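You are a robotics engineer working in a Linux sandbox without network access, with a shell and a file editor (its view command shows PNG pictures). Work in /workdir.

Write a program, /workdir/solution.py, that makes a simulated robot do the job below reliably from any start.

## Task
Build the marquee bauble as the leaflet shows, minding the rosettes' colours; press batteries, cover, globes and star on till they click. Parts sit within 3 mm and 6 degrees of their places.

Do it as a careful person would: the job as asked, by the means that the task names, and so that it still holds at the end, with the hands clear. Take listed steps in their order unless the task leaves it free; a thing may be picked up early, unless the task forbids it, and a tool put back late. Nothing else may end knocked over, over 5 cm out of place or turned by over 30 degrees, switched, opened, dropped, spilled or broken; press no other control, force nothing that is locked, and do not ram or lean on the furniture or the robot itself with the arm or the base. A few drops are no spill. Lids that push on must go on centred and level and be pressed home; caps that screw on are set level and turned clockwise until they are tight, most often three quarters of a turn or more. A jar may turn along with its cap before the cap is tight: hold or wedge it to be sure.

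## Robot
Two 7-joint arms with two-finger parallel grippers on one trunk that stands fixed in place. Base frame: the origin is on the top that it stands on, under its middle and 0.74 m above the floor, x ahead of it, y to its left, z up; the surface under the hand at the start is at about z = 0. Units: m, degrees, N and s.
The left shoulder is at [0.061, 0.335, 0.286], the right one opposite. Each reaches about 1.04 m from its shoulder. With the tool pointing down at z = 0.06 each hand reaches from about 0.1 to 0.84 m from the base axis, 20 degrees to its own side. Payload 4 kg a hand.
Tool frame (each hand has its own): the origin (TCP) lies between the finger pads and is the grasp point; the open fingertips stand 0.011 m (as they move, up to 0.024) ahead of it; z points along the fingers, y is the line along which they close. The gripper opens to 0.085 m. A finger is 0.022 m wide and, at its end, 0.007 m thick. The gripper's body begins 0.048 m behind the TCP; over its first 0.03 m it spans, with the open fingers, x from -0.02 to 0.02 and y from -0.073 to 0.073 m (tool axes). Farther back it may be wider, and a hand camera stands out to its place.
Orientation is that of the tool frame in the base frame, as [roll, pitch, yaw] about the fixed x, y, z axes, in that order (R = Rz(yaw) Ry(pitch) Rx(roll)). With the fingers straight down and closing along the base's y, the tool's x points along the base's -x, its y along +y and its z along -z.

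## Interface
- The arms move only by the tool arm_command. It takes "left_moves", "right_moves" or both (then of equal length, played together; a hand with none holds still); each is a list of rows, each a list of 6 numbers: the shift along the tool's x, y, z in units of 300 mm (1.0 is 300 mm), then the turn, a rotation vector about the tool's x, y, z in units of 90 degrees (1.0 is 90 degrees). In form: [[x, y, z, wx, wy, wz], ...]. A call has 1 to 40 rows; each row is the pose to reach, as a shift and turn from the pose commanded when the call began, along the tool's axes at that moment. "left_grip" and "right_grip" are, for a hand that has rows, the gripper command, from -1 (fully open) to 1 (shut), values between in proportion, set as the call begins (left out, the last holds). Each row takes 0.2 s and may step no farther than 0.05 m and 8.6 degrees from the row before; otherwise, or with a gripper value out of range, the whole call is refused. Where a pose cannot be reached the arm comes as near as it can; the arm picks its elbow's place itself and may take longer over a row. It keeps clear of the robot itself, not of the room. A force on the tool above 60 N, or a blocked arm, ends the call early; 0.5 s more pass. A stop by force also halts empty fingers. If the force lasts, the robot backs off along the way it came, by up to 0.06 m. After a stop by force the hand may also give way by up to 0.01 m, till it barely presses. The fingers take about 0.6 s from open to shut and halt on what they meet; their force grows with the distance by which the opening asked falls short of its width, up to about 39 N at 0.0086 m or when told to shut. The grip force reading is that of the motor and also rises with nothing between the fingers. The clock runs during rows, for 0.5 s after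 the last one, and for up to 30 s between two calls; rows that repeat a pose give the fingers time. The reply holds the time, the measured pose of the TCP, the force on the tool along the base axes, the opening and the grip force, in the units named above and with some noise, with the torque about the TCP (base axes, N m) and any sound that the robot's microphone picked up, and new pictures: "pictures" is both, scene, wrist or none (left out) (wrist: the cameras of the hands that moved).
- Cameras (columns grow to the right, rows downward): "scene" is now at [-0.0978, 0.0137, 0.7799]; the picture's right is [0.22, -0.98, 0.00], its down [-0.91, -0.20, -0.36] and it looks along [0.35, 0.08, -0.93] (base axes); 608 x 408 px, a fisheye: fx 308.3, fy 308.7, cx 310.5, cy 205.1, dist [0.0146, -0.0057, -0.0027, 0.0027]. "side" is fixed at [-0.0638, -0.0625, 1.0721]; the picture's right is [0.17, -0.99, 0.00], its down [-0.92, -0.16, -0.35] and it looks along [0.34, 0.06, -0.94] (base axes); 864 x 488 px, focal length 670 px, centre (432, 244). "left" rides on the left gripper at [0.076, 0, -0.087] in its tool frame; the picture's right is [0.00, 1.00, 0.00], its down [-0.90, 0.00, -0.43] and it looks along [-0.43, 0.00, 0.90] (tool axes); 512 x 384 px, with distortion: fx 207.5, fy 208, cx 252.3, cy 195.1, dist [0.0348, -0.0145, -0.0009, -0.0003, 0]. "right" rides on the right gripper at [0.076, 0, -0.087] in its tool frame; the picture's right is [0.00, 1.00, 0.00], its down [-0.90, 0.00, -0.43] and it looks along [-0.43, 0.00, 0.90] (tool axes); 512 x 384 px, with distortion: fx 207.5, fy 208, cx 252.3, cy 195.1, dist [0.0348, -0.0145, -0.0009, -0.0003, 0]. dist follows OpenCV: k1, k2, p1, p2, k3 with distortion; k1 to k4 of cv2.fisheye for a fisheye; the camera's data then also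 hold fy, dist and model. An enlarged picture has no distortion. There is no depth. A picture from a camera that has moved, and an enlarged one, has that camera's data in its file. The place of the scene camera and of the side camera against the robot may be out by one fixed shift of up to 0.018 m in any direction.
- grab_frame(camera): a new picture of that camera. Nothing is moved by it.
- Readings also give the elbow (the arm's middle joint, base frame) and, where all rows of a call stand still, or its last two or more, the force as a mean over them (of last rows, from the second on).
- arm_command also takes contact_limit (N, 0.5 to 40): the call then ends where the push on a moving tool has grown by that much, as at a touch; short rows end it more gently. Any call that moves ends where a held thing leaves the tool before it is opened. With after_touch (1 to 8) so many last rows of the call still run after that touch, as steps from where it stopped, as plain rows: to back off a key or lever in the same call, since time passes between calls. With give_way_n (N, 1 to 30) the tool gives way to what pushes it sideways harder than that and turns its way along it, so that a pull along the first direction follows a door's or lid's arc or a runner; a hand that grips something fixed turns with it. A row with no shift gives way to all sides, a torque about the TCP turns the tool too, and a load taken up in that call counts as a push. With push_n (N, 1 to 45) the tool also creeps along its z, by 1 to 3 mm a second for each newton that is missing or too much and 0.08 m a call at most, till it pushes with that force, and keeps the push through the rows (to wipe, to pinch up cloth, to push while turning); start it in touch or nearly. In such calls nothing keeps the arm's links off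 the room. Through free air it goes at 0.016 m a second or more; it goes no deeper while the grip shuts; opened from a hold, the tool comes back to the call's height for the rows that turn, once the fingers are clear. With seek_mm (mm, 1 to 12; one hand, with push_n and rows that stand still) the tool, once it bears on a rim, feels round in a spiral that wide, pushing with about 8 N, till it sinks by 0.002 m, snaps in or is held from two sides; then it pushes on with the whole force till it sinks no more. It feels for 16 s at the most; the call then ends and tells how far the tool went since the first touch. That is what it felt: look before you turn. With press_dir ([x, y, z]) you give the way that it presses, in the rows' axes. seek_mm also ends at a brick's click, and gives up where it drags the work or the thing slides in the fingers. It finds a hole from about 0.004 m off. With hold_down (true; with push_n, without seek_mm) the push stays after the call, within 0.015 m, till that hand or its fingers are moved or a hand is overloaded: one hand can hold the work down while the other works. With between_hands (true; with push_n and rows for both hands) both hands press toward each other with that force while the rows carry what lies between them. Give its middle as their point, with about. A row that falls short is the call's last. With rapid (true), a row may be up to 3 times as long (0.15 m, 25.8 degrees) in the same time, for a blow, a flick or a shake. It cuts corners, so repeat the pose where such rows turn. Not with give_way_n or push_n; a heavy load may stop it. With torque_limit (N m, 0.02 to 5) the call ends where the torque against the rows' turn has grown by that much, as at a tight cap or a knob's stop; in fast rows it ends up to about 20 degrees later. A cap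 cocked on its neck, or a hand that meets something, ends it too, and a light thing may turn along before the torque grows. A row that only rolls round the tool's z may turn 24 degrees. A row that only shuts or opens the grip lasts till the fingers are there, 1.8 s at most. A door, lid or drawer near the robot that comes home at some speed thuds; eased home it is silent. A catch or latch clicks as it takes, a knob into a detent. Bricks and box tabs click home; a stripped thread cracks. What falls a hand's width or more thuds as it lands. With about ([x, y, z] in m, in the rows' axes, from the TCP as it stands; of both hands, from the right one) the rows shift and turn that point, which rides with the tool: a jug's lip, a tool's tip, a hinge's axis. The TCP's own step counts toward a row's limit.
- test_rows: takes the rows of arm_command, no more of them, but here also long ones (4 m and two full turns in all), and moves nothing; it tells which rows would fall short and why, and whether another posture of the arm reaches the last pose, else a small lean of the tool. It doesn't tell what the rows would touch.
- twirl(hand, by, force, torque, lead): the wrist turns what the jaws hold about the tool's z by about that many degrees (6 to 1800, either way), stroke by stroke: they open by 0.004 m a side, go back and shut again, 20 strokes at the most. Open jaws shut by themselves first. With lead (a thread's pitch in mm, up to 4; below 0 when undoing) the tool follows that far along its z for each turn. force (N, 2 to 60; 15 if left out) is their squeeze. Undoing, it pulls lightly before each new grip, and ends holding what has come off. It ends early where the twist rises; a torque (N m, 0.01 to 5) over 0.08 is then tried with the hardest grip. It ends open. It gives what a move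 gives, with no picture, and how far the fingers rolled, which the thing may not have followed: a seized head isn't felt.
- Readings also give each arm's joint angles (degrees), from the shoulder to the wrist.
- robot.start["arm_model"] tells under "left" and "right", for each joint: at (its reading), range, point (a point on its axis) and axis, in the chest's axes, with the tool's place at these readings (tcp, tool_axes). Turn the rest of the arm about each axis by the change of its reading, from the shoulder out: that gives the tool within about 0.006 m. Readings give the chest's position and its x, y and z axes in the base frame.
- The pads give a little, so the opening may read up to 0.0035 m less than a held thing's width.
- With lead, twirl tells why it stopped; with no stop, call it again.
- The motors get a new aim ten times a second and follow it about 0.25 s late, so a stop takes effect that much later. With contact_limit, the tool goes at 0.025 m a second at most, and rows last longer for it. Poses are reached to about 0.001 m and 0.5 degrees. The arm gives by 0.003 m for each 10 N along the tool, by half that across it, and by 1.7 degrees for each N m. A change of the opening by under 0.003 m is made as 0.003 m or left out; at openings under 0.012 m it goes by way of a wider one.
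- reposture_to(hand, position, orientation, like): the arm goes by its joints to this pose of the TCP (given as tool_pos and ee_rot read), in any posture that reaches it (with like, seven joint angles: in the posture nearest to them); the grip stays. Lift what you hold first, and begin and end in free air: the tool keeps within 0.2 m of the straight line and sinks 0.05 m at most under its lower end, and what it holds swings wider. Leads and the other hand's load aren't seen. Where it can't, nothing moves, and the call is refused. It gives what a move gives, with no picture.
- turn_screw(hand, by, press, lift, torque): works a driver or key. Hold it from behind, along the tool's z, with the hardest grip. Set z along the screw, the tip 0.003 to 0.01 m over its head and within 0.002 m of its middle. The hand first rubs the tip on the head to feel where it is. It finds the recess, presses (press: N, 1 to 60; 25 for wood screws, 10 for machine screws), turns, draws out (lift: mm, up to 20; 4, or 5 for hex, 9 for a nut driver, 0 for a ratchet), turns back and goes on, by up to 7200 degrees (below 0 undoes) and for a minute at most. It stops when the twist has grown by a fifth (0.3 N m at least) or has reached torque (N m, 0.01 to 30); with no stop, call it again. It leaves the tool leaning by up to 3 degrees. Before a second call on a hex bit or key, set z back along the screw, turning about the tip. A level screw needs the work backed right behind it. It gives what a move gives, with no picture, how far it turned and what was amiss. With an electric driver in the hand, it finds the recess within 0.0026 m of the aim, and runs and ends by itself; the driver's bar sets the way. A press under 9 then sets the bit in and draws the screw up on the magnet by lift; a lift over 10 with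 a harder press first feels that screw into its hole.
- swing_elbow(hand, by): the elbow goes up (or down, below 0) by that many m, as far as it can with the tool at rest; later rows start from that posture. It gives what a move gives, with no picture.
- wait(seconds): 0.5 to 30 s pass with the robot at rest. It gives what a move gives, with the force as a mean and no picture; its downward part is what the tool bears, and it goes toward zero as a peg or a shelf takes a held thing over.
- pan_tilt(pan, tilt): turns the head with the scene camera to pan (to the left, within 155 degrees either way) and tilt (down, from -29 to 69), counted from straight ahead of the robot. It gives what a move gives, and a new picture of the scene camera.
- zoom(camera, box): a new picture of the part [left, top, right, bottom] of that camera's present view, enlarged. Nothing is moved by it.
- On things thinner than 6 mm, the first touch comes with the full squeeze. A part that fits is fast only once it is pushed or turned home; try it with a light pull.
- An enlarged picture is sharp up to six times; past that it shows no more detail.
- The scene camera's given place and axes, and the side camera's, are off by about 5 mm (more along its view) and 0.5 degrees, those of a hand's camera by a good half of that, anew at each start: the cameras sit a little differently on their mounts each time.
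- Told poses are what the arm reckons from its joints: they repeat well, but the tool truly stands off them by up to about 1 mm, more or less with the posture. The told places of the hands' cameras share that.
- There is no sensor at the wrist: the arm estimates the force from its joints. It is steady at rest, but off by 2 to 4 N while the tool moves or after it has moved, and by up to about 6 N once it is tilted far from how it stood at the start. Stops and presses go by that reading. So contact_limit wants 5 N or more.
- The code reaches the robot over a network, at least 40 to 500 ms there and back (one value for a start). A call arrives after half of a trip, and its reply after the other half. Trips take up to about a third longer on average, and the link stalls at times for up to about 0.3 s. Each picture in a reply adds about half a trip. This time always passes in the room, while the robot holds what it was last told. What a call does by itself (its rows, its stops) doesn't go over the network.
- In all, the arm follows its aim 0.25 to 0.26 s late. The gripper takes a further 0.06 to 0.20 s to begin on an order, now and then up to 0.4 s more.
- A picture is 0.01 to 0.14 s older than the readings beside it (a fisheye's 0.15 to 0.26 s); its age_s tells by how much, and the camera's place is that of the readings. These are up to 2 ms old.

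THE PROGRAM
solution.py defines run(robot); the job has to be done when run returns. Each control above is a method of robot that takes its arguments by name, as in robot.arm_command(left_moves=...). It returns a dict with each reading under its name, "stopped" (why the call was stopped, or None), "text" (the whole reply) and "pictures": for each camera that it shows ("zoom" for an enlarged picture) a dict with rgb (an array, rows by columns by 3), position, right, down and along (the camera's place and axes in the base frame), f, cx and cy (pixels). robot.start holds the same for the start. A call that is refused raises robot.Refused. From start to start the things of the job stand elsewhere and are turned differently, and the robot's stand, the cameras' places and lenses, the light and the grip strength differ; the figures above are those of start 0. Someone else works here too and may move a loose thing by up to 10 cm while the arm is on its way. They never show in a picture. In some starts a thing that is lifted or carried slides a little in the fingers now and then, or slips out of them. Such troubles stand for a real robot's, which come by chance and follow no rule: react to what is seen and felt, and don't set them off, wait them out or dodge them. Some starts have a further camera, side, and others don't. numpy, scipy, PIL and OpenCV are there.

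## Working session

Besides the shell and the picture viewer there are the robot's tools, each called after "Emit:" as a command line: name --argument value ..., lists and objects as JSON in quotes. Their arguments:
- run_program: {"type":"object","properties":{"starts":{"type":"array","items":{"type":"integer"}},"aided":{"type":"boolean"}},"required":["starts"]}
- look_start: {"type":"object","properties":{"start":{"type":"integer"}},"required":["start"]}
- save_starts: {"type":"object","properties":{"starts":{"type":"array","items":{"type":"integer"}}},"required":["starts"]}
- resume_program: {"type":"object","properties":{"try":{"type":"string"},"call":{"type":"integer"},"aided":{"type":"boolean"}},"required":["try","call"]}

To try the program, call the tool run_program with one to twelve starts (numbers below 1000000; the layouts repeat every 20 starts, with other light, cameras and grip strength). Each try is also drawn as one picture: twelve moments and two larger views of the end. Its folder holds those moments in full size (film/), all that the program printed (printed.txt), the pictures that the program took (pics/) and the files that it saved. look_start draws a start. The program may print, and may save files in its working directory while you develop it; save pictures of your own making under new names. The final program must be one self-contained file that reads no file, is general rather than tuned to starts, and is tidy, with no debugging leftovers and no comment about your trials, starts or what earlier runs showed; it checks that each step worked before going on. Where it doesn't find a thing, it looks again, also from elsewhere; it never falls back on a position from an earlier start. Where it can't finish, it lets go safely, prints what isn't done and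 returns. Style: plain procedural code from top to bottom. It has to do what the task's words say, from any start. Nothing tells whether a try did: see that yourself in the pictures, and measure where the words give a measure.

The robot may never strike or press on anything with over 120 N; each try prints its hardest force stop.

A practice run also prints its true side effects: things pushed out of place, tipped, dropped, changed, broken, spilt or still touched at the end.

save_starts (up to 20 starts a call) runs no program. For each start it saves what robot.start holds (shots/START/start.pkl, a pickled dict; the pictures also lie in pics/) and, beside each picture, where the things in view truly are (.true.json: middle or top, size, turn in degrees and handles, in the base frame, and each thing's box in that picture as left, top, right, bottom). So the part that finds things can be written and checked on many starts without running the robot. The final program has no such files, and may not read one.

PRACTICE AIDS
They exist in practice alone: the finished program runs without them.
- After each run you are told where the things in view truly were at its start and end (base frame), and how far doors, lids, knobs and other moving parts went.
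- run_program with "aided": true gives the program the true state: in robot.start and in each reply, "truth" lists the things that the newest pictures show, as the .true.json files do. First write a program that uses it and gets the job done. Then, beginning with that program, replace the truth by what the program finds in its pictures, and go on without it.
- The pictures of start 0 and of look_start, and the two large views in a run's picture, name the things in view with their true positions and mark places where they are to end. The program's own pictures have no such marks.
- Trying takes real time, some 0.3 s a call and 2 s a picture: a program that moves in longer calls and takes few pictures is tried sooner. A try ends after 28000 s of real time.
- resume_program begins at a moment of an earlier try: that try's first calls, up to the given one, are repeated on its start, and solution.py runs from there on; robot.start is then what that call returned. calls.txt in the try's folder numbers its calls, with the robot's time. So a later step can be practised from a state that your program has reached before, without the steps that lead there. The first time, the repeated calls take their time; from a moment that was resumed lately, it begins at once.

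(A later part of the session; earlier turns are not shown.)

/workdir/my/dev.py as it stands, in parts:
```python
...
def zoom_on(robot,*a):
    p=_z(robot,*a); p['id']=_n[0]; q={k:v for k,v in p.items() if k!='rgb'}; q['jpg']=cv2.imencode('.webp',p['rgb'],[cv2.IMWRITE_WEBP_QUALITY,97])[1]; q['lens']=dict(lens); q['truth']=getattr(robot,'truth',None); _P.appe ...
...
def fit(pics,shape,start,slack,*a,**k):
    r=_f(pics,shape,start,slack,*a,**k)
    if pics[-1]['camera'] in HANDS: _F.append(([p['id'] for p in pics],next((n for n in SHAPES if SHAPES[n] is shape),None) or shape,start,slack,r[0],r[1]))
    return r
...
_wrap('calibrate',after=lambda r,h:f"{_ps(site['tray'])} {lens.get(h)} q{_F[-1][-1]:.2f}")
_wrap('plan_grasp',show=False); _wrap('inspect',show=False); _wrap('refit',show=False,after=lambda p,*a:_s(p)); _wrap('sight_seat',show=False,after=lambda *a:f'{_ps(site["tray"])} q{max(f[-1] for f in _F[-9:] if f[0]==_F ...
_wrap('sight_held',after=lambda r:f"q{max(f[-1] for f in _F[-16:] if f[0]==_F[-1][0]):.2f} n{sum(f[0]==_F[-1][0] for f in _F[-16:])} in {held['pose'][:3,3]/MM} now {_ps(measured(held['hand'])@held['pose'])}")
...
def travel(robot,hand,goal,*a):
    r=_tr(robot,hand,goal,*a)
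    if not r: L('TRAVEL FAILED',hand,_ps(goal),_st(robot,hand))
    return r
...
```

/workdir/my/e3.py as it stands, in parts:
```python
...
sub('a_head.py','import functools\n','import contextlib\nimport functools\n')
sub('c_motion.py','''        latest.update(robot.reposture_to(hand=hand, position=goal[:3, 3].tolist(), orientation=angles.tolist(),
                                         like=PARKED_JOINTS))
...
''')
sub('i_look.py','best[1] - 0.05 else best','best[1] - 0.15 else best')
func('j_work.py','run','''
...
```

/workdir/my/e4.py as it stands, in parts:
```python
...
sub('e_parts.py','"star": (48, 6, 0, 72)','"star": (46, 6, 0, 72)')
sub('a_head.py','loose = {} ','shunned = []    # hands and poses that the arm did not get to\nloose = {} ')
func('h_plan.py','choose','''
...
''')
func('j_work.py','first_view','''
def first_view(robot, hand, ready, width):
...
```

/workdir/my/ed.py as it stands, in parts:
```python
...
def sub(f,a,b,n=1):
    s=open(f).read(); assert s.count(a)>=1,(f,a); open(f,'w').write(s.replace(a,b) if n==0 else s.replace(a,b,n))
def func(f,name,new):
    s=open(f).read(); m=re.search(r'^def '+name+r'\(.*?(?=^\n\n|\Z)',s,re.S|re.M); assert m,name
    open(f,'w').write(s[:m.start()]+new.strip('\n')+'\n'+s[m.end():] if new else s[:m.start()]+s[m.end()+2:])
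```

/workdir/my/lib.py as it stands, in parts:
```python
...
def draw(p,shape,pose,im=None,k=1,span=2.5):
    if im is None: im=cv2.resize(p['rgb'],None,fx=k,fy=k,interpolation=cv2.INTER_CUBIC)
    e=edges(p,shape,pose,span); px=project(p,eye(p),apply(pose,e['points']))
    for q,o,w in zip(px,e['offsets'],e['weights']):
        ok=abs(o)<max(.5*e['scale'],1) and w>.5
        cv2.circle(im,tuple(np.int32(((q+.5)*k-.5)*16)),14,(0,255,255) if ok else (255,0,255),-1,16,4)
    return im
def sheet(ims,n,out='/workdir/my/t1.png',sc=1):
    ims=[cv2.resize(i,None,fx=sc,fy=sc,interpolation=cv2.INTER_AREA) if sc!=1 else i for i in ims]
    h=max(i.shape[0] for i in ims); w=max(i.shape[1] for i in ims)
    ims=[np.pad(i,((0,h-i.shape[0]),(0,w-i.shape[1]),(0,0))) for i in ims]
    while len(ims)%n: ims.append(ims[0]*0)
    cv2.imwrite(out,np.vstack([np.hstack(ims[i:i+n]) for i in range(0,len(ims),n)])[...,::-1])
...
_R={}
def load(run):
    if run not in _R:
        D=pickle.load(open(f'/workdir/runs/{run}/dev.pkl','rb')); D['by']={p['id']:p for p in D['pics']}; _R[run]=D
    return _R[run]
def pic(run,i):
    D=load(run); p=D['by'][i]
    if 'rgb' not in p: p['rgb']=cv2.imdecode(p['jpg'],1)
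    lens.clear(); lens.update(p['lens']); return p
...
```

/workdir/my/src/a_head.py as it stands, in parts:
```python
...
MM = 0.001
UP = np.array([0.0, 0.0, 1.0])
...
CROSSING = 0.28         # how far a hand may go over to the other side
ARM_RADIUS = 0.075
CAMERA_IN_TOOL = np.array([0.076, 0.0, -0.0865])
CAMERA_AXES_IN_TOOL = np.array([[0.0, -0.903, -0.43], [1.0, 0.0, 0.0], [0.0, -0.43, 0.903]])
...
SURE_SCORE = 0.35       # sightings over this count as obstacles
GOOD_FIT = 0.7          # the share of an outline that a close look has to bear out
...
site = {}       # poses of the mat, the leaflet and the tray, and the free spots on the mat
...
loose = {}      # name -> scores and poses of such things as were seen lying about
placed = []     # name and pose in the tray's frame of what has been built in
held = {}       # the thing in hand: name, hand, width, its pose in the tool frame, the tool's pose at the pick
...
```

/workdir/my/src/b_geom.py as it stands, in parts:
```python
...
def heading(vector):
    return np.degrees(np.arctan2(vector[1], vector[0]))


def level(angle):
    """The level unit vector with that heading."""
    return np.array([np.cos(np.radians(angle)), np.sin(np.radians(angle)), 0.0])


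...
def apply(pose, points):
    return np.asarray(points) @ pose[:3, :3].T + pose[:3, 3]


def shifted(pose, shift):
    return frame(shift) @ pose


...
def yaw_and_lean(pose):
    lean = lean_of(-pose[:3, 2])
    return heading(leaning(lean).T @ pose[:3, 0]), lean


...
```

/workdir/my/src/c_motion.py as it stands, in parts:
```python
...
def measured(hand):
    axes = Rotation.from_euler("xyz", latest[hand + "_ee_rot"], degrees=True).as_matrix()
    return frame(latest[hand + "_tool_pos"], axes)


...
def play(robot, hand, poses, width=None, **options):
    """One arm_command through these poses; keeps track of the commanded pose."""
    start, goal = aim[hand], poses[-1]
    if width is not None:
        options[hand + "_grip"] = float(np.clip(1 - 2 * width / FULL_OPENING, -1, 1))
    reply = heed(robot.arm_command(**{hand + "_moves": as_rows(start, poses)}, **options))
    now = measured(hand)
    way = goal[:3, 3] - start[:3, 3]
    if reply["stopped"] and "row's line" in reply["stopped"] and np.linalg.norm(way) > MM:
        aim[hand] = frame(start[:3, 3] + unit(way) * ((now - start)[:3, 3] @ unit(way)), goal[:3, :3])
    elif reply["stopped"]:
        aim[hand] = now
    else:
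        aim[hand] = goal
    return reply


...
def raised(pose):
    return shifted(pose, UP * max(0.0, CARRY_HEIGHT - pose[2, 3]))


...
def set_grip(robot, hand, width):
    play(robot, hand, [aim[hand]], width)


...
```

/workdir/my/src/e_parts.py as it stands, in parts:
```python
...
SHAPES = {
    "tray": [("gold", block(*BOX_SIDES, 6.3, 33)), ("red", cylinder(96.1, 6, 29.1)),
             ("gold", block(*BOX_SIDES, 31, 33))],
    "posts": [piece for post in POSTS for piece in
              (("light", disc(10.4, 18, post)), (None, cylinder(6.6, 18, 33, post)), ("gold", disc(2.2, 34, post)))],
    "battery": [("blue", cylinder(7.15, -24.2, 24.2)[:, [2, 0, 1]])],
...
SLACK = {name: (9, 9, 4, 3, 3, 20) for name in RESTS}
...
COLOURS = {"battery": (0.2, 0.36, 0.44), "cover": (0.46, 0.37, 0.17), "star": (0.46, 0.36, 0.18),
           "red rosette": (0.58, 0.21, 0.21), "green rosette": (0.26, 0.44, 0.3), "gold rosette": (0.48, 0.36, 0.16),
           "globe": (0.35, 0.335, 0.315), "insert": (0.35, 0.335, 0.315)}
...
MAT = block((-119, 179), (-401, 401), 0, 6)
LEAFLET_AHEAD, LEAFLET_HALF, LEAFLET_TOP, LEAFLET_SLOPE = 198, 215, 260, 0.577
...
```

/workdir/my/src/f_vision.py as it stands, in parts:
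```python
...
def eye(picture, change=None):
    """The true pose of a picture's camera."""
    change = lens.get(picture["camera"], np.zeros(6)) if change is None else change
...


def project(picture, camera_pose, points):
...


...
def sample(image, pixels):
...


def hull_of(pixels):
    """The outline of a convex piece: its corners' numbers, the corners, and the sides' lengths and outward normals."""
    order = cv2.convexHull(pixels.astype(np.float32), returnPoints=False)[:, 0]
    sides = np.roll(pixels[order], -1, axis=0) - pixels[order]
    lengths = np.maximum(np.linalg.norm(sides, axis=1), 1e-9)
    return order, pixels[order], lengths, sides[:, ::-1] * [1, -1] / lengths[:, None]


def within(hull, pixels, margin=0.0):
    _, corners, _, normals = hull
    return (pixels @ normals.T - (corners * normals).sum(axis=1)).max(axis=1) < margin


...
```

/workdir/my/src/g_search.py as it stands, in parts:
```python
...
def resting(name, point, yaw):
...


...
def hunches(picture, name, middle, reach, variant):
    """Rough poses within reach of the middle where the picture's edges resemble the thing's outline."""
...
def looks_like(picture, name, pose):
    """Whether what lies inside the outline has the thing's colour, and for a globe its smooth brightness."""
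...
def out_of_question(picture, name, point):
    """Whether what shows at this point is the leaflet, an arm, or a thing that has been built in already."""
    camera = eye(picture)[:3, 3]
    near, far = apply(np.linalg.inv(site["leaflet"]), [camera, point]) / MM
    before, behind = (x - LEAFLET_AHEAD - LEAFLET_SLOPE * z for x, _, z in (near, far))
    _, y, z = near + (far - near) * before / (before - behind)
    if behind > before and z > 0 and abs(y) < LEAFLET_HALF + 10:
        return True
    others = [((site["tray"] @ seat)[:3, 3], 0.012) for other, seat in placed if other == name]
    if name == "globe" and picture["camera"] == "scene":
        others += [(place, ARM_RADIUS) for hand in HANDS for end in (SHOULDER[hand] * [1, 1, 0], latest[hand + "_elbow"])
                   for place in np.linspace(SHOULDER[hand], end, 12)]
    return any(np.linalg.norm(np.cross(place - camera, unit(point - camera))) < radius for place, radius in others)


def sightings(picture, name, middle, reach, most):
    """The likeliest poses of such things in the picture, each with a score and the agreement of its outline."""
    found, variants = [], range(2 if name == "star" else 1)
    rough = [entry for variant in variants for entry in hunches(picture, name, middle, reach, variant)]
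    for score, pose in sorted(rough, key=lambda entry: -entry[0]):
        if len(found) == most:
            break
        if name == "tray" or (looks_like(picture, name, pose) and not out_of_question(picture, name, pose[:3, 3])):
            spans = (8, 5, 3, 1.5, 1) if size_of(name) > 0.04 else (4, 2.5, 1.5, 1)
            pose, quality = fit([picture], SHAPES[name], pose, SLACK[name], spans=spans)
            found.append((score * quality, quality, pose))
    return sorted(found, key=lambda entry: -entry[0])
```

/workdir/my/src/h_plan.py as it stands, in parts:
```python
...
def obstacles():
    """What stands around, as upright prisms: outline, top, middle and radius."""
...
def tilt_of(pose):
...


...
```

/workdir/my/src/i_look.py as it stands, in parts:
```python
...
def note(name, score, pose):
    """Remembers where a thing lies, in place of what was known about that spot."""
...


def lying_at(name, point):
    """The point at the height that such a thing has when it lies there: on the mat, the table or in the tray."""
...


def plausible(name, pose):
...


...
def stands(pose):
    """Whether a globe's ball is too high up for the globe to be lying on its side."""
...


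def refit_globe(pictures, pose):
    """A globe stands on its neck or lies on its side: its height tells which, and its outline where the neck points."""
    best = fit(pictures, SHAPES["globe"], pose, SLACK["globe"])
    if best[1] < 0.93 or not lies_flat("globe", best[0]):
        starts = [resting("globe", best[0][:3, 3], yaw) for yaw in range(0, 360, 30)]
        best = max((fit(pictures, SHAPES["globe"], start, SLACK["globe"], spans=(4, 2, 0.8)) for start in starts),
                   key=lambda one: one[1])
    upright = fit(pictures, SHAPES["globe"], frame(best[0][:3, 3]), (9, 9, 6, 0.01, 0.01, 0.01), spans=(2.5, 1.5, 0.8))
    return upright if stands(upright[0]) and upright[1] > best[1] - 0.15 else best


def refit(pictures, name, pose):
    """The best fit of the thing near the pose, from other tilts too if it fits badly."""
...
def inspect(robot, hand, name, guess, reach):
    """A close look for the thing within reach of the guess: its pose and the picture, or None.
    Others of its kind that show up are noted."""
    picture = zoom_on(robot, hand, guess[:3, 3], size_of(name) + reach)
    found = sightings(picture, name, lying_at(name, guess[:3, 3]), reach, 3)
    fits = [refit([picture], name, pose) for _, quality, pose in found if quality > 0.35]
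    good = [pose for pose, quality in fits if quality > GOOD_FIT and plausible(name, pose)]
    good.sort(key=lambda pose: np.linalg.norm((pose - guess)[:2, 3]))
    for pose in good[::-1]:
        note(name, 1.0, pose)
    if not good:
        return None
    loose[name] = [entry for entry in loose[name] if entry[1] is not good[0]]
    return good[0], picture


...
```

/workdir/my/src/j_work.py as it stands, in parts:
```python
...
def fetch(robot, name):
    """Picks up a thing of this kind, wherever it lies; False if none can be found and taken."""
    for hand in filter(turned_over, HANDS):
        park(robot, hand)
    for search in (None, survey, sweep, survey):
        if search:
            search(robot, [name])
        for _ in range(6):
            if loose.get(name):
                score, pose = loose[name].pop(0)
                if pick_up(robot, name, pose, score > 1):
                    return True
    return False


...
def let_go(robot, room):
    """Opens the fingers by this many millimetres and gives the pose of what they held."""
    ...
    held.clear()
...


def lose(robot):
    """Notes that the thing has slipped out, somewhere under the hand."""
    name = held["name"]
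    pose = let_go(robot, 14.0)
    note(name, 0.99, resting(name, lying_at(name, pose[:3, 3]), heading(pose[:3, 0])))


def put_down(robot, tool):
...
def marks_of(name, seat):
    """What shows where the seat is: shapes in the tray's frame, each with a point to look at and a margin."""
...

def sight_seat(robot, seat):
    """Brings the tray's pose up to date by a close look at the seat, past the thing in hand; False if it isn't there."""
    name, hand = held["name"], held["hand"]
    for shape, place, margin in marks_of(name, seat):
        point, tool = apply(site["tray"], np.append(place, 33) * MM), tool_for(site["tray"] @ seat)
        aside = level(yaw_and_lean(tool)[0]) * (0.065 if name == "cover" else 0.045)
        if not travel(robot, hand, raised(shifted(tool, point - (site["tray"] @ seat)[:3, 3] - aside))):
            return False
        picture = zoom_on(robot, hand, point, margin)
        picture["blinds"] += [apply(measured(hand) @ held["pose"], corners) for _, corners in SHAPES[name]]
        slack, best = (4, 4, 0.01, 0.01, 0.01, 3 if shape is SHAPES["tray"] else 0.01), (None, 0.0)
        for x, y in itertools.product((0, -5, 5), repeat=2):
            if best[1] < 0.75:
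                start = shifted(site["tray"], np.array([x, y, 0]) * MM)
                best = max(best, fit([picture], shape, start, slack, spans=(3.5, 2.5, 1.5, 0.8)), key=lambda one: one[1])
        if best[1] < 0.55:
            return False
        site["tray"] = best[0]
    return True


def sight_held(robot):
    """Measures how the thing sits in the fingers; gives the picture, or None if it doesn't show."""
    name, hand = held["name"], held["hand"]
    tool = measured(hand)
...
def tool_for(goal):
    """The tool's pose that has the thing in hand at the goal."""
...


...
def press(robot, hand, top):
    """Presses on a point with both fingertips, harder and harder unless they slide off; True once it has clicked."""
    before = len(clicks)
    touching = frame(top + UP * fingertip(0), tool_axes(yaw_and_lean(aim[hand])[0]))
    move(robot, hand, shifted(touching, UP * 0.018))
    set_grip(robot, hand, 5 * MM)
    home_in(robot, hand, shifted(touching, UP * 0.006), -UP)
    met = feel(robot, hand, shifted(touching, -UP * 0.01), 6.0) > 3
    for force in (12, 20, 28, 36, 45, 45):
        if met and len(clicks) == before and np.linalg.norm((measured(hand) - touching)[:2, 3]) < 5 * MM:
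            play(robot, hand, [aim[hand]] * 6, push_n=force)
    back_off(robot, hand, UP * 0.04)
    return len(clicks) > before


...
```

View /workdir/my/t1.png

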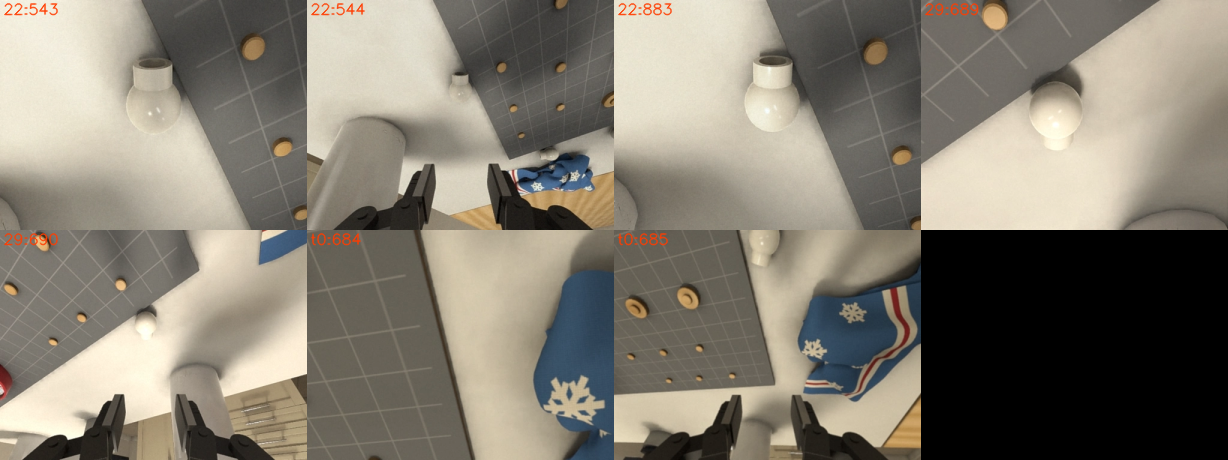

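```bash
cd /workdir/my; cat > g1.py <<'EOF'
from lib import *
for r,i,g in (('017_start22',543,(219.6,-315.7)),('017_start22',544,(219.6,-315.7)),('017_start29',689,(216.8,-343.2)),('017_start29',690,(216.8,-343.2))):
    D=load(r); site.update(D['site']); site.setdefault('leaflet',site['mat']); p=pic(r,i)
    mid=lying_at('globe',np.array([*g,0])*MM)
    print(r,i,[ (t['centre'],t['tilt']) for t in p['truth'] if 'globe' in t['name'] and np.hypot(*(np.array(t['centre'][:2])-mid[:2]))<.05])
    for sc,pose in sorted(hunches(p,'globe',mid,.04 if i in(543,689) else .13,0),key=lambda e:-e[0])[:4]:
        ring = np.array([level(a) for a in range(0, 360, 10)])
        inside = apply(pose, UP * 4 * MM) + 6.5 * MM * ring @ eye(p)[:3, :3].T
        px=project(p,eye(p),inside); rgb=np.column_stack([sample(p["rgb"][..., n], px) + 12.0 for n in range(3)]); total=rgb.sum(1)
        gap=np.percentile(np.abs(rgb / total[:, None] - COLOURS['globe']).max(axis=1), 70)
        rough = np.median(np.abs(np.log(total / (np.roll(total, 2) + np.roll(total, -2)) * 2)))
        bright = np.median(total) / np.percentile(p["rgb"][::8, ::8].sum(axis=2) + 36, 80)
        f=fit([p],SHAPES['globe'],pose,SLACK['globe'],spans=(4,2.5,1.5,1))
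        print(f"  {sc:.2f} {pose[:3,3]/MM} gap{gap:.3f} rough{rough:.3f} bright{bright:.2f} fit {f[0][:3,3]/MM} {f[1]:.2f}")
EOF
python3 g1.py
```

```text
017_start22 543 [([0.22, -0.313, 0.012], 80)]
  0.47 [ 221.03 -304.23   13.5 ] gap0.015 rough0.040 bright0.75 fit [ 221.68 -305.99   13.78] 0.49
  0.45 [ 221.03 -345.8    13.5 ] gap0.005 rough0.007 bright0.98 fit [ 221.66 -345.71   13.74] 0.42
  0.41 [ 223.9  -314.27   13.5 ] gap0.011 rough0.032 bright0.77 fit [ 222.97 -313.31   12.77] 0.43
  0.39 [ 249.7  -301.37   13.5 ] gap0.010 rough0.016 bright0.35 fit [ 249.48 -295.93   19.93] 0.55
017_start22 544 [([0.22, -0.313, 0.012], 80)]
  0.43 [ 221.03 -350.1    13.5 ] gap0.005 rough0.006 bright0.96 fit [ 221.86 -348.63   13.36] 0.41
  0.40 [ 219.6  -305.67   13.5 ] gap0.012 rough0.029 bright0.77 fit [ 220.31 -306.8    13.4 ] 0.54
  0.40 [ 249.7 -341.5   13.5] gap0.007 rough0.011 bright0.52 fit [ 250.56 -341.44   13.31] 0.50
  0.39 [ 275.49 -305.67   13.5 ] gap0.011 rough0.030 bright0.33 fit [ 276.98 -306.02   13.67] 0.57
017_start29 689 [([0.218, -0.337, 0.012], 80)]
  0.44 [ 226.83 -346.07   13.5 ] gap0.019 rough0.038 bright0.57 fit [ 224.95 -343.15   12.07] 0.44
  0.42 [ 254.06 -330.3    13.5 ] gap0.003 rough0.007 bright0.52 fit [ 251.7  -328.16   11.93] 0.42
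  0.40 [ 223.97 -380.46   13.5 ] gap0.010 rough0.008 bright0.91 fit [ 223.42 -379.96   13.39] 0.33
  0.38 [ 216.8  -333.17   13.5 ] gap0.013 rough0.009 bright1.08 fit [ 216.   -334.73   13.55] 0.38
017_start29 690 [([0.218, -0.337, 0.012], 80)]
  0.49 [ 254.06 -406.26   13.5 ] gap0.004 rough0.011 bright0.47 fit [ 252.74 -405.79   13.84] 0.52
  0.42 [ 228.27 -346.07   13.5 ] gap0.016 rough0.040 bright0.49 fit [ 226.71 -346.06   13.27] 0.49
  0.42 [ 278.43 -219.95   13.5 ] gap0.004 rough0.017 bright0.56 fit [ 278.09 -218.33   13.81] 0.60
  0.41 [ 254.06 -331.73   13.5 ] gap0.004 rough0.014 bright0.56 fit [ 252.74 -329.93   13.45] 0.58
```

```bash
cd /workdir/my; cat > g1.py <<'EOF'
from lib import *
ims=[]
for r,i,g,yaw in (('017_start22',543,(219.6,-315.7),-117.4),('017_start22',544,(219.6,-315.7),-117.4),('017_start29',689,(216.8,-343.2),-36),('017_start29',690,(216.8,-343.2),-36)):
    D=load(r); site.update(D['site']); site.setdefault('leaflet',site['mat']); p=pic(r,i)
    mid=lying_at('globe',np.array([*g,0])*MM); gs=resting('globe',mid,yaw)
    pose,q=refit([p],'globe',gs); print(r,i,pose[:3,3]/MM,heading(pose[:3,2]),q,looks_like(p,'globe',gs),looks_like(p,'globe',pose))
    ims.append(draw(p,SHAPES['globe'],pose))
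sheet(ims,4,sc=.65)
EOF
python3 g1.py
```

```text
017_start22 543 [ 218.53 -315.16   13.05] -116.16875931104553 0.8672510796743986 True True
017_start22 544 [ 218.56 -314.88   13.37] -116.17091069359617 0.8116820392406584 True True
017_start29 689 [ 220.98 -339.47   12.41] -35.92806319300549 0.8970370220415519 True True
017_start29 690 [ 221.32 -339.42   12.64] -32.02474762285632 0.8372474103610797 True True
```

View /workdir/my/t1.png

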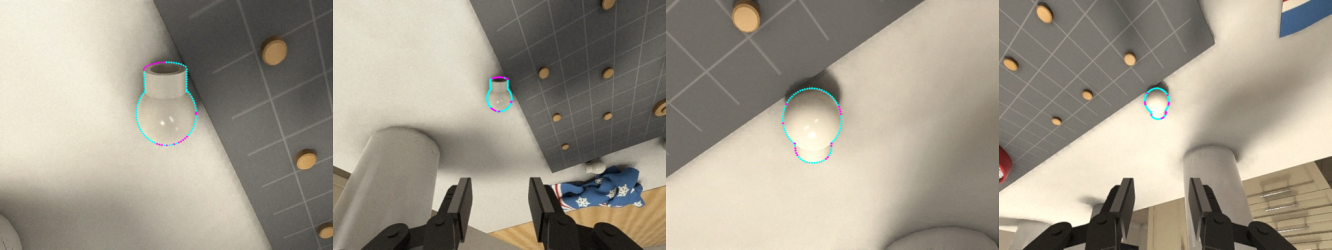

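```bash
cd /workdir/my; cat > g2.py <<'EOF'
from lib import *
from lib import _R
rows=[]
for run in sorted(glob.glob('/workdir/runs/01[67]_start*')):
    r=run.split('/')[-1]; D=load(r); site.update(D['site']); F=D['fits']; placed[:]=[('insert',None)]
    for k,f in enumerate(F):
        if isinstance(f[1],str) and f[1]=='globe' and tuple(f[3])==(9,9,6,.01,.01,.01):
            b=next(g for g in F[k-1::-1] if np.allclose(g[4][:3,3],f[2][:3,3]))
            T=[t for t in D['by'][f[0][-1]]['truth'] or [] if 'globe' in t['name'] and np.hypot(*(np.array(t['centre'][:2])-f[4][:2,3]))<.012]
            if not T or max(f[5],b[5])<.6: continue
            dz=(f[4][2,3]-lying_at('globe',f[4][:3,3])[2])/MM; dzb=(b[4][2,3]-lying_at('globe',b[4][:3,3])[2])/MM
            rows.append((r[:3]+r[9:],f[0][-1],len(f[0]),T[0]['tilt'],dz,dzb,f[5],b[5],tilt_of(b[4]),f[4][2,3]/MM))
    del _R[r]
pickle.dump(rows,open('g2.pkl','wb'))
A=np.array([r[2:] for r in rows]); up=A[:,1]<15
for nm,m in (('standing on mat',up&(A[:,7]<36)),('seated',up&(A[:,7]>=36)),('lying',~up)):
    print(nm,m.sum()); 
    for c,lab in ((A[:,2],'dz up'),(A[:,3],'dz best'),(A[:,4]-A[:,5],'qup-qbest'),(A[:,4],'qup'),(A[:,7],'z')): print('  ',lab,np.percentile(c[m],[0,2,10,50,90,98,100]))
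for r in rows:
    if (r[3]>=15 and r[4]>2.5) or (r[3]<15 and (r[4]<4.5 or r[6]-r[7]<-.04)): print(r[:4],np.round(r[4:],2))
EOF
python3 g2.py
```

```text
standing on mat 123
   dz up [ 5.79  5.84  6.01  6.43  6.84 12.98 13.19]
   dz best [ 5.65  5.82  6.01  6.49  7.19 13.08 14.1 ]
   qup-qbest [0.08 0.09 0.14 0.19 0.23 0.26 0.26]
   qup [0.92 0.94 0.95 0.99 1.   1.   1.  ]
   z [25.29 25.34 25.51 25.93 26.32 26.5  26.69]
seated 118
   dz up [ 6.54  6.75  7.17  7.65  8.19 29.11 29.33]
   dz best [ 6.52  6.8   7.08  7.73  8.43 29.08 29.58]
   qup-qbest [0.03 0.04 0.08 0.12 0.16 0.18 0.19]
   qup [0.87 0.89 0.91 0.97 1.   1.   1.  ]
   z [47.04 47.25 47.67 48.14 48.59 48.82 48.9 ]
lying 335
   dz up [-6.37 -2.82 -1.34 -0.54  0.56  5.88 12.77]
   dz best [-6.35 -1.75 -1.23 -0.5   0.71  5.79  9.99]
   qup-qbest [-0.4  -0.37 -0.3  -0.22 -0.13 -0.04  0.27]
   qup [0.41 0.6  0.66 0.75 0.82 0.85 0.95]
   z [ 8.43 11.68 12.43 18.5  19.57 28.78 46.97]
('01611', 724, 1, 60) [ 4.7   3.97  0.73  0.71 68.23 18.2 ]
('01611', 728, 2, 60) [ 4.33  5.01  0.68  0.81 91.39 17.83]
('01722', 354, 1, 80) [ 6.26  6.48  0.71  1.   80.97 19.76]
('01722', 354, 1, 80) [ 6.26  6.25  0.81  1.   79.73 19.76]
('01722', 357, 2, 80) [ 5.37  5.59  0.76  0.99 80.1  18.87]
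('01722', 377, 1, 80) [ 5.44  5.47  0.64  0.97 79.71 18.94]
('01722', 432, 1, 80) [ 5.5   5.55  0.78  0.97 79.01 19.  ]
('01722', 435, 2, 80) [ 6.04  6.67  0.72  0.97 78.66 19.54]
('01722', 488, 1, 80) [ 5.85  5.66  0.73  0.94 79.23 19.35]
('01722', 491, 2, 80) [ 5.43  5.29  0.76  0.96 79.23 18.93]
('01722', 916, 1, 80) [ 5.4   5.69  0.66  1.   79.31 18.9 ]
('01723', 500, 1, 80) [12.77  9.99  0.53  0.62 85.54 26.27]
('01729', 616, 1, 74) [ 5.92  5.79  0.81  0.95 75.76 46.42]
('01729', 629, 1, 74) [ 6.47  6.13  0.78  0.98 81.96 46.97]
('01729', 633, 2, 74) [ 5.86  5.8   0.69  0.96 74.64 46.36]
('01729', 636, 2, 74) [ 6.3   6.42  0.63  0.96 74.25 46.8 ]
```

```bash
cd /workdir/my; grep -E "^\[(354|377|432|488|916) " ../runs/017_start22/log.txt | grep -E "refit" | cut -c1-110 | head; cat > g3.py <<'EOF'
from lib import *
D=load('017_start22'); site.update(D['site']); print(site['mat'][:3,3]/MM, heading(site['mat'][:3,0]), apply(site['mat'],MAT)[::2]/MM)
for q in ([478,-228],[254,-269],[219,-315],[310,-532]): print(q,lying_at('globe',np.array(q+[0])*MM)/MM)
print(site['tray'][:3,3]/MM)
EOF
python3 g3.py
```

```text
[354 t422]   refit  -> ([ 255.  -469.1   20. ]y-34.2l[ 67.1 -45.3],1) (pic354) 
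[354 t422]   refit  -> ([ 272.1 -404.4   19.8]y-171.9l[-78.9 -11.5],1) (pic354) 
[354 t422]   refit  -> ([ 277.  -352.4   17.3]y-81.7l[ 13.5 -80.5],0.496) (pic354) 
[377 t449]   refit  -> ([ 476.7 -228.    19. ]y-90.9l[ -0.6 -79.7],0.974) (pic377) 
[432 t510]   refit  -> ([ 255.4 -470.4   19.1]y-33.4l[ 65.9 -43.5],0.966) (pic432) 
[432 t510]   refit  -> ([ 241.5 -466.9   19.7]y-0.0l[-0. -0.],0.285) (pic432) 
[488 t572]   refit  -> ([ 256.  -269.1   19.2]y11.1l[77.8 15.2],0.943) (pic488) 
[488 t572]   refit  -> ([ 219.6 -315.7   13. ]y-117.4l[-37.6 -73.1],0.857) (pic488) 
[916 t928]   refit  -> ([ 480.1 -227.4   19.2]y-11.1l[ 22.  -76.2],1) (pic916) 
[ 352.39 -115.26    0.  ] 0.18395931275454097 [[ 234.67 -516.64    0.  ]
 [ 232.1   285.36   -0.  ]
 [ 532.67 -515.68    0.  ]
 [ 530.1   286.31    0.  ]]
[478, -228] [ 478.  -228.    13.5]
[254, -269] [ 254.  -269.    13.5]
[219, -315] [ 219.  -315.    13.5]
[310, -532] [ 310.  -532.    13.5]
[ 352.79 -120.81    0.  ]
```

```bash
cd /workdir/my; cat >> g3.py <<'EOF'
h=hull_of(apply(site["mat"], MAT)[:, :2]); print(h[2],h[3].round(2).tolist())
loose.clear(); bad=sum(not within(o[0],o[2][None])[0] for o in obstacles()); print('pieces whose own middle is outside',bad,'of',len(obstacles()))
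EOF
python3 g3.py | tail -2; cat > e1.py <<'EOF'
from ed import *
func('f_vision.py','hull_of','''
def hull_of(pixels):
    """The outline of a convex piece: its corners' numbers, the corners, and the sides' lengths and outward normals."""
    scaled = (pixels - pixels[0]) / np.ptp(pixels, axis=0).max()
    order = cv2.convexHull(scaled.astype(np.float32), returnPoints=False)[:, 0]
    order = order[np.linalg.norm(np.roll(scaled[order], -1, axis=0) - scaled[order], axis=1) > 1e-4]
    sides = np.roll(pixels[order], -1, axis=0) - pixels[order]
    lengths = np.linalg.norm(sides, axis=1)
    return order, pixels[order], lengths, sides[:, ::-1] * [1, -1] / lengths[:, None]
''')
sub('i_look.py','stands(upright[0]) and upright[1] > best[1] - 0.15 else best','stands(upright[0]) and upright[1] > best[1] - 0.03 else best')
sub('i_look.py','''    good = [pose for pose, quality in fits if quality > GOOD_FIT and plausible(name, pose)]
''','''    good = [pose for pose, quality in fits if quality > GOOD_FIT and plausible(name, pose)]
    if not good and could_be(picture, name, guess):
        pose, quality = refit([picture], name, guess)
        good = [pose] if quality > GOOD_FIT and plausible(name, pose) and could_be(picture, name, pose) else []
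''')
sub('g_search.py','''def sightings(''','''def could_be(picture, name, pose):
    return name == "tray" or (looks_like(picture, name, pose) and not out_of_question(picture, name, pose[:3, 3]))


def sightings(''')
sub('g_search.py','''        if name == "tray" or (looks_like(picture, name, pose) and not out_of_question(picture, name, pose[:3, 3])):
            spans''','''        if could_be(picture, name, pose):
            spans''')
sub('g_search.py','''    """Whether what shows at this point is the leaflet, an arm, or a thing that has been built in already."""''','''    """Whether what shows at this point is the leaflet, the robot, or a thing that has been built in already."""''')
sub('g_search.py','''    if behind > before and z > 0 and abs(y) < LEAFLET_HALF + 10:
''','''    if (behind > before and z > 0 and abs(y) < LEAFLET_HALF + 10) or np.linalg.norm(point[:2]) < TRUNK_RADIUS:
''')
sub('a_head.py','ARM_RADIUS = 0.075\n','ARM_RADIUS, TRUNK_RADIUS = 0.075, 0.11\n')
sub('c_motion.py','''    way = goal[:3, 3] - start[:3, 3]
    if reply["stopped"] and "row's line"''','''    way = goal[:3, 3] - start[:3, 3]
    if held and "left the tool" in (reply["stopped"] or ""):
        held["lost at"] = now
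    if reply["stopped"] and "row's line"''')
func('j_work.py','lose','''
def lose(robot):
    """Notes that the thing has slipped out, somewhere under where the hand was then."""
    name, pose = held["name"], held.get("lost at", measured(held["hand"])) @ held["pose"]
    let_go(robot, 14.0)
    note(name, 0.99, resting(name, lying_at(name, pose[:3, 3]), heading(pose[:3, 0])))
''')
sub('j_work.py','''            if loose.get(name):
                score''','''            if loose.get(name) and (search or loose[name][0][0] > SURE_SCORE):
                score''')
func('j_work.py','sight_seat','''
def sight_seat(robot, seat):
    """Brings the tray's pose up to date by a close look at the seat, past the thing in hand; False if it isn't there."""
    name, hand = held["name"], held["hand"]
    for shape, place, margin in marks_of(name, seat):
        point, tool = apply(site["tray"], np.append(place, 33) * MM), tool_for(site["tray"] @ seat)
        aside = level(yaw_and_lean(tool)[0]) * (0.065 if name == "cover" else 0.045)
        if not travel(robot, hand, raised(shifted(tool, point - (site["tray"] @ seat)[:3, 3] - aside))):
            return False
        picture = zoom_on(robot, hand, point, margin)
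        picture["blinds"] += [apply(measured(hand) @ held["pose"], corners) for _, corners in SHAPES[name]]
        shifts, turning = ((0, -5, 5, -10, 10), 3) if shape is SHAPES["tray"] else ((0, -5, 5), 0.01)
        fits = []
        for shift in sorted(itertools.product(shifts, shifts, [0]), key=np.linalg.norm):
            fits.append(fit([picture], shape, shifted(site["tray"], np.array(shift) * MM),
                            (4, 4, 0.01, 0.01, 0.01, turning), spans=(3.5, 2.5, 1.5, 0.8)))
            if fits[-1][1] > 0.75:
                break
        tray, quality = max(fits, key=lambda one: one[1])
        if quality < 0.55:
            return False
        site["tray"] = tray
    return True
''')
sub('j_work.py','set_grip(robot, hand, 5 * MM)','set_grip(robot, hand, 6 * MM)')
EOF
python3 e1.py; python3 g3.py | tail -7; sed -i 's/_F\[-9:\] if f\[0\]==_F\[-1\]\[0\]):.2f} pic/_F[-25:] if f[0]==_F[-1][0]):.2f} pic/' dev.py; sh mk.sh
```

```text
[0.8 0.3 0.  0.8 0.3] [[1.0, 0.0], [-0.0, 1.0], [-0.34, -0.94], [-1.0, -0.0], [0.0, -1.0]]
pieces whose own middle is outside 1 of 44
[478, -228] [ 478.  -228.    19.5]
[254, -269] [ 254.  -269.    19.5]
[219, -315] [ 219.  -315.    13.5]
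[310, -532] [ 310.  -532.    13.5]
[ 352.79 -120.81    0.  ]
[0.8 0.3 0.8 0.3] [[1.0, 0.0], [-0.0, 1.0], [-1.0, -0.0], [0.0, -1.0]]
pieces whose own middle is outside 0 of 44
1537 solution.py
```

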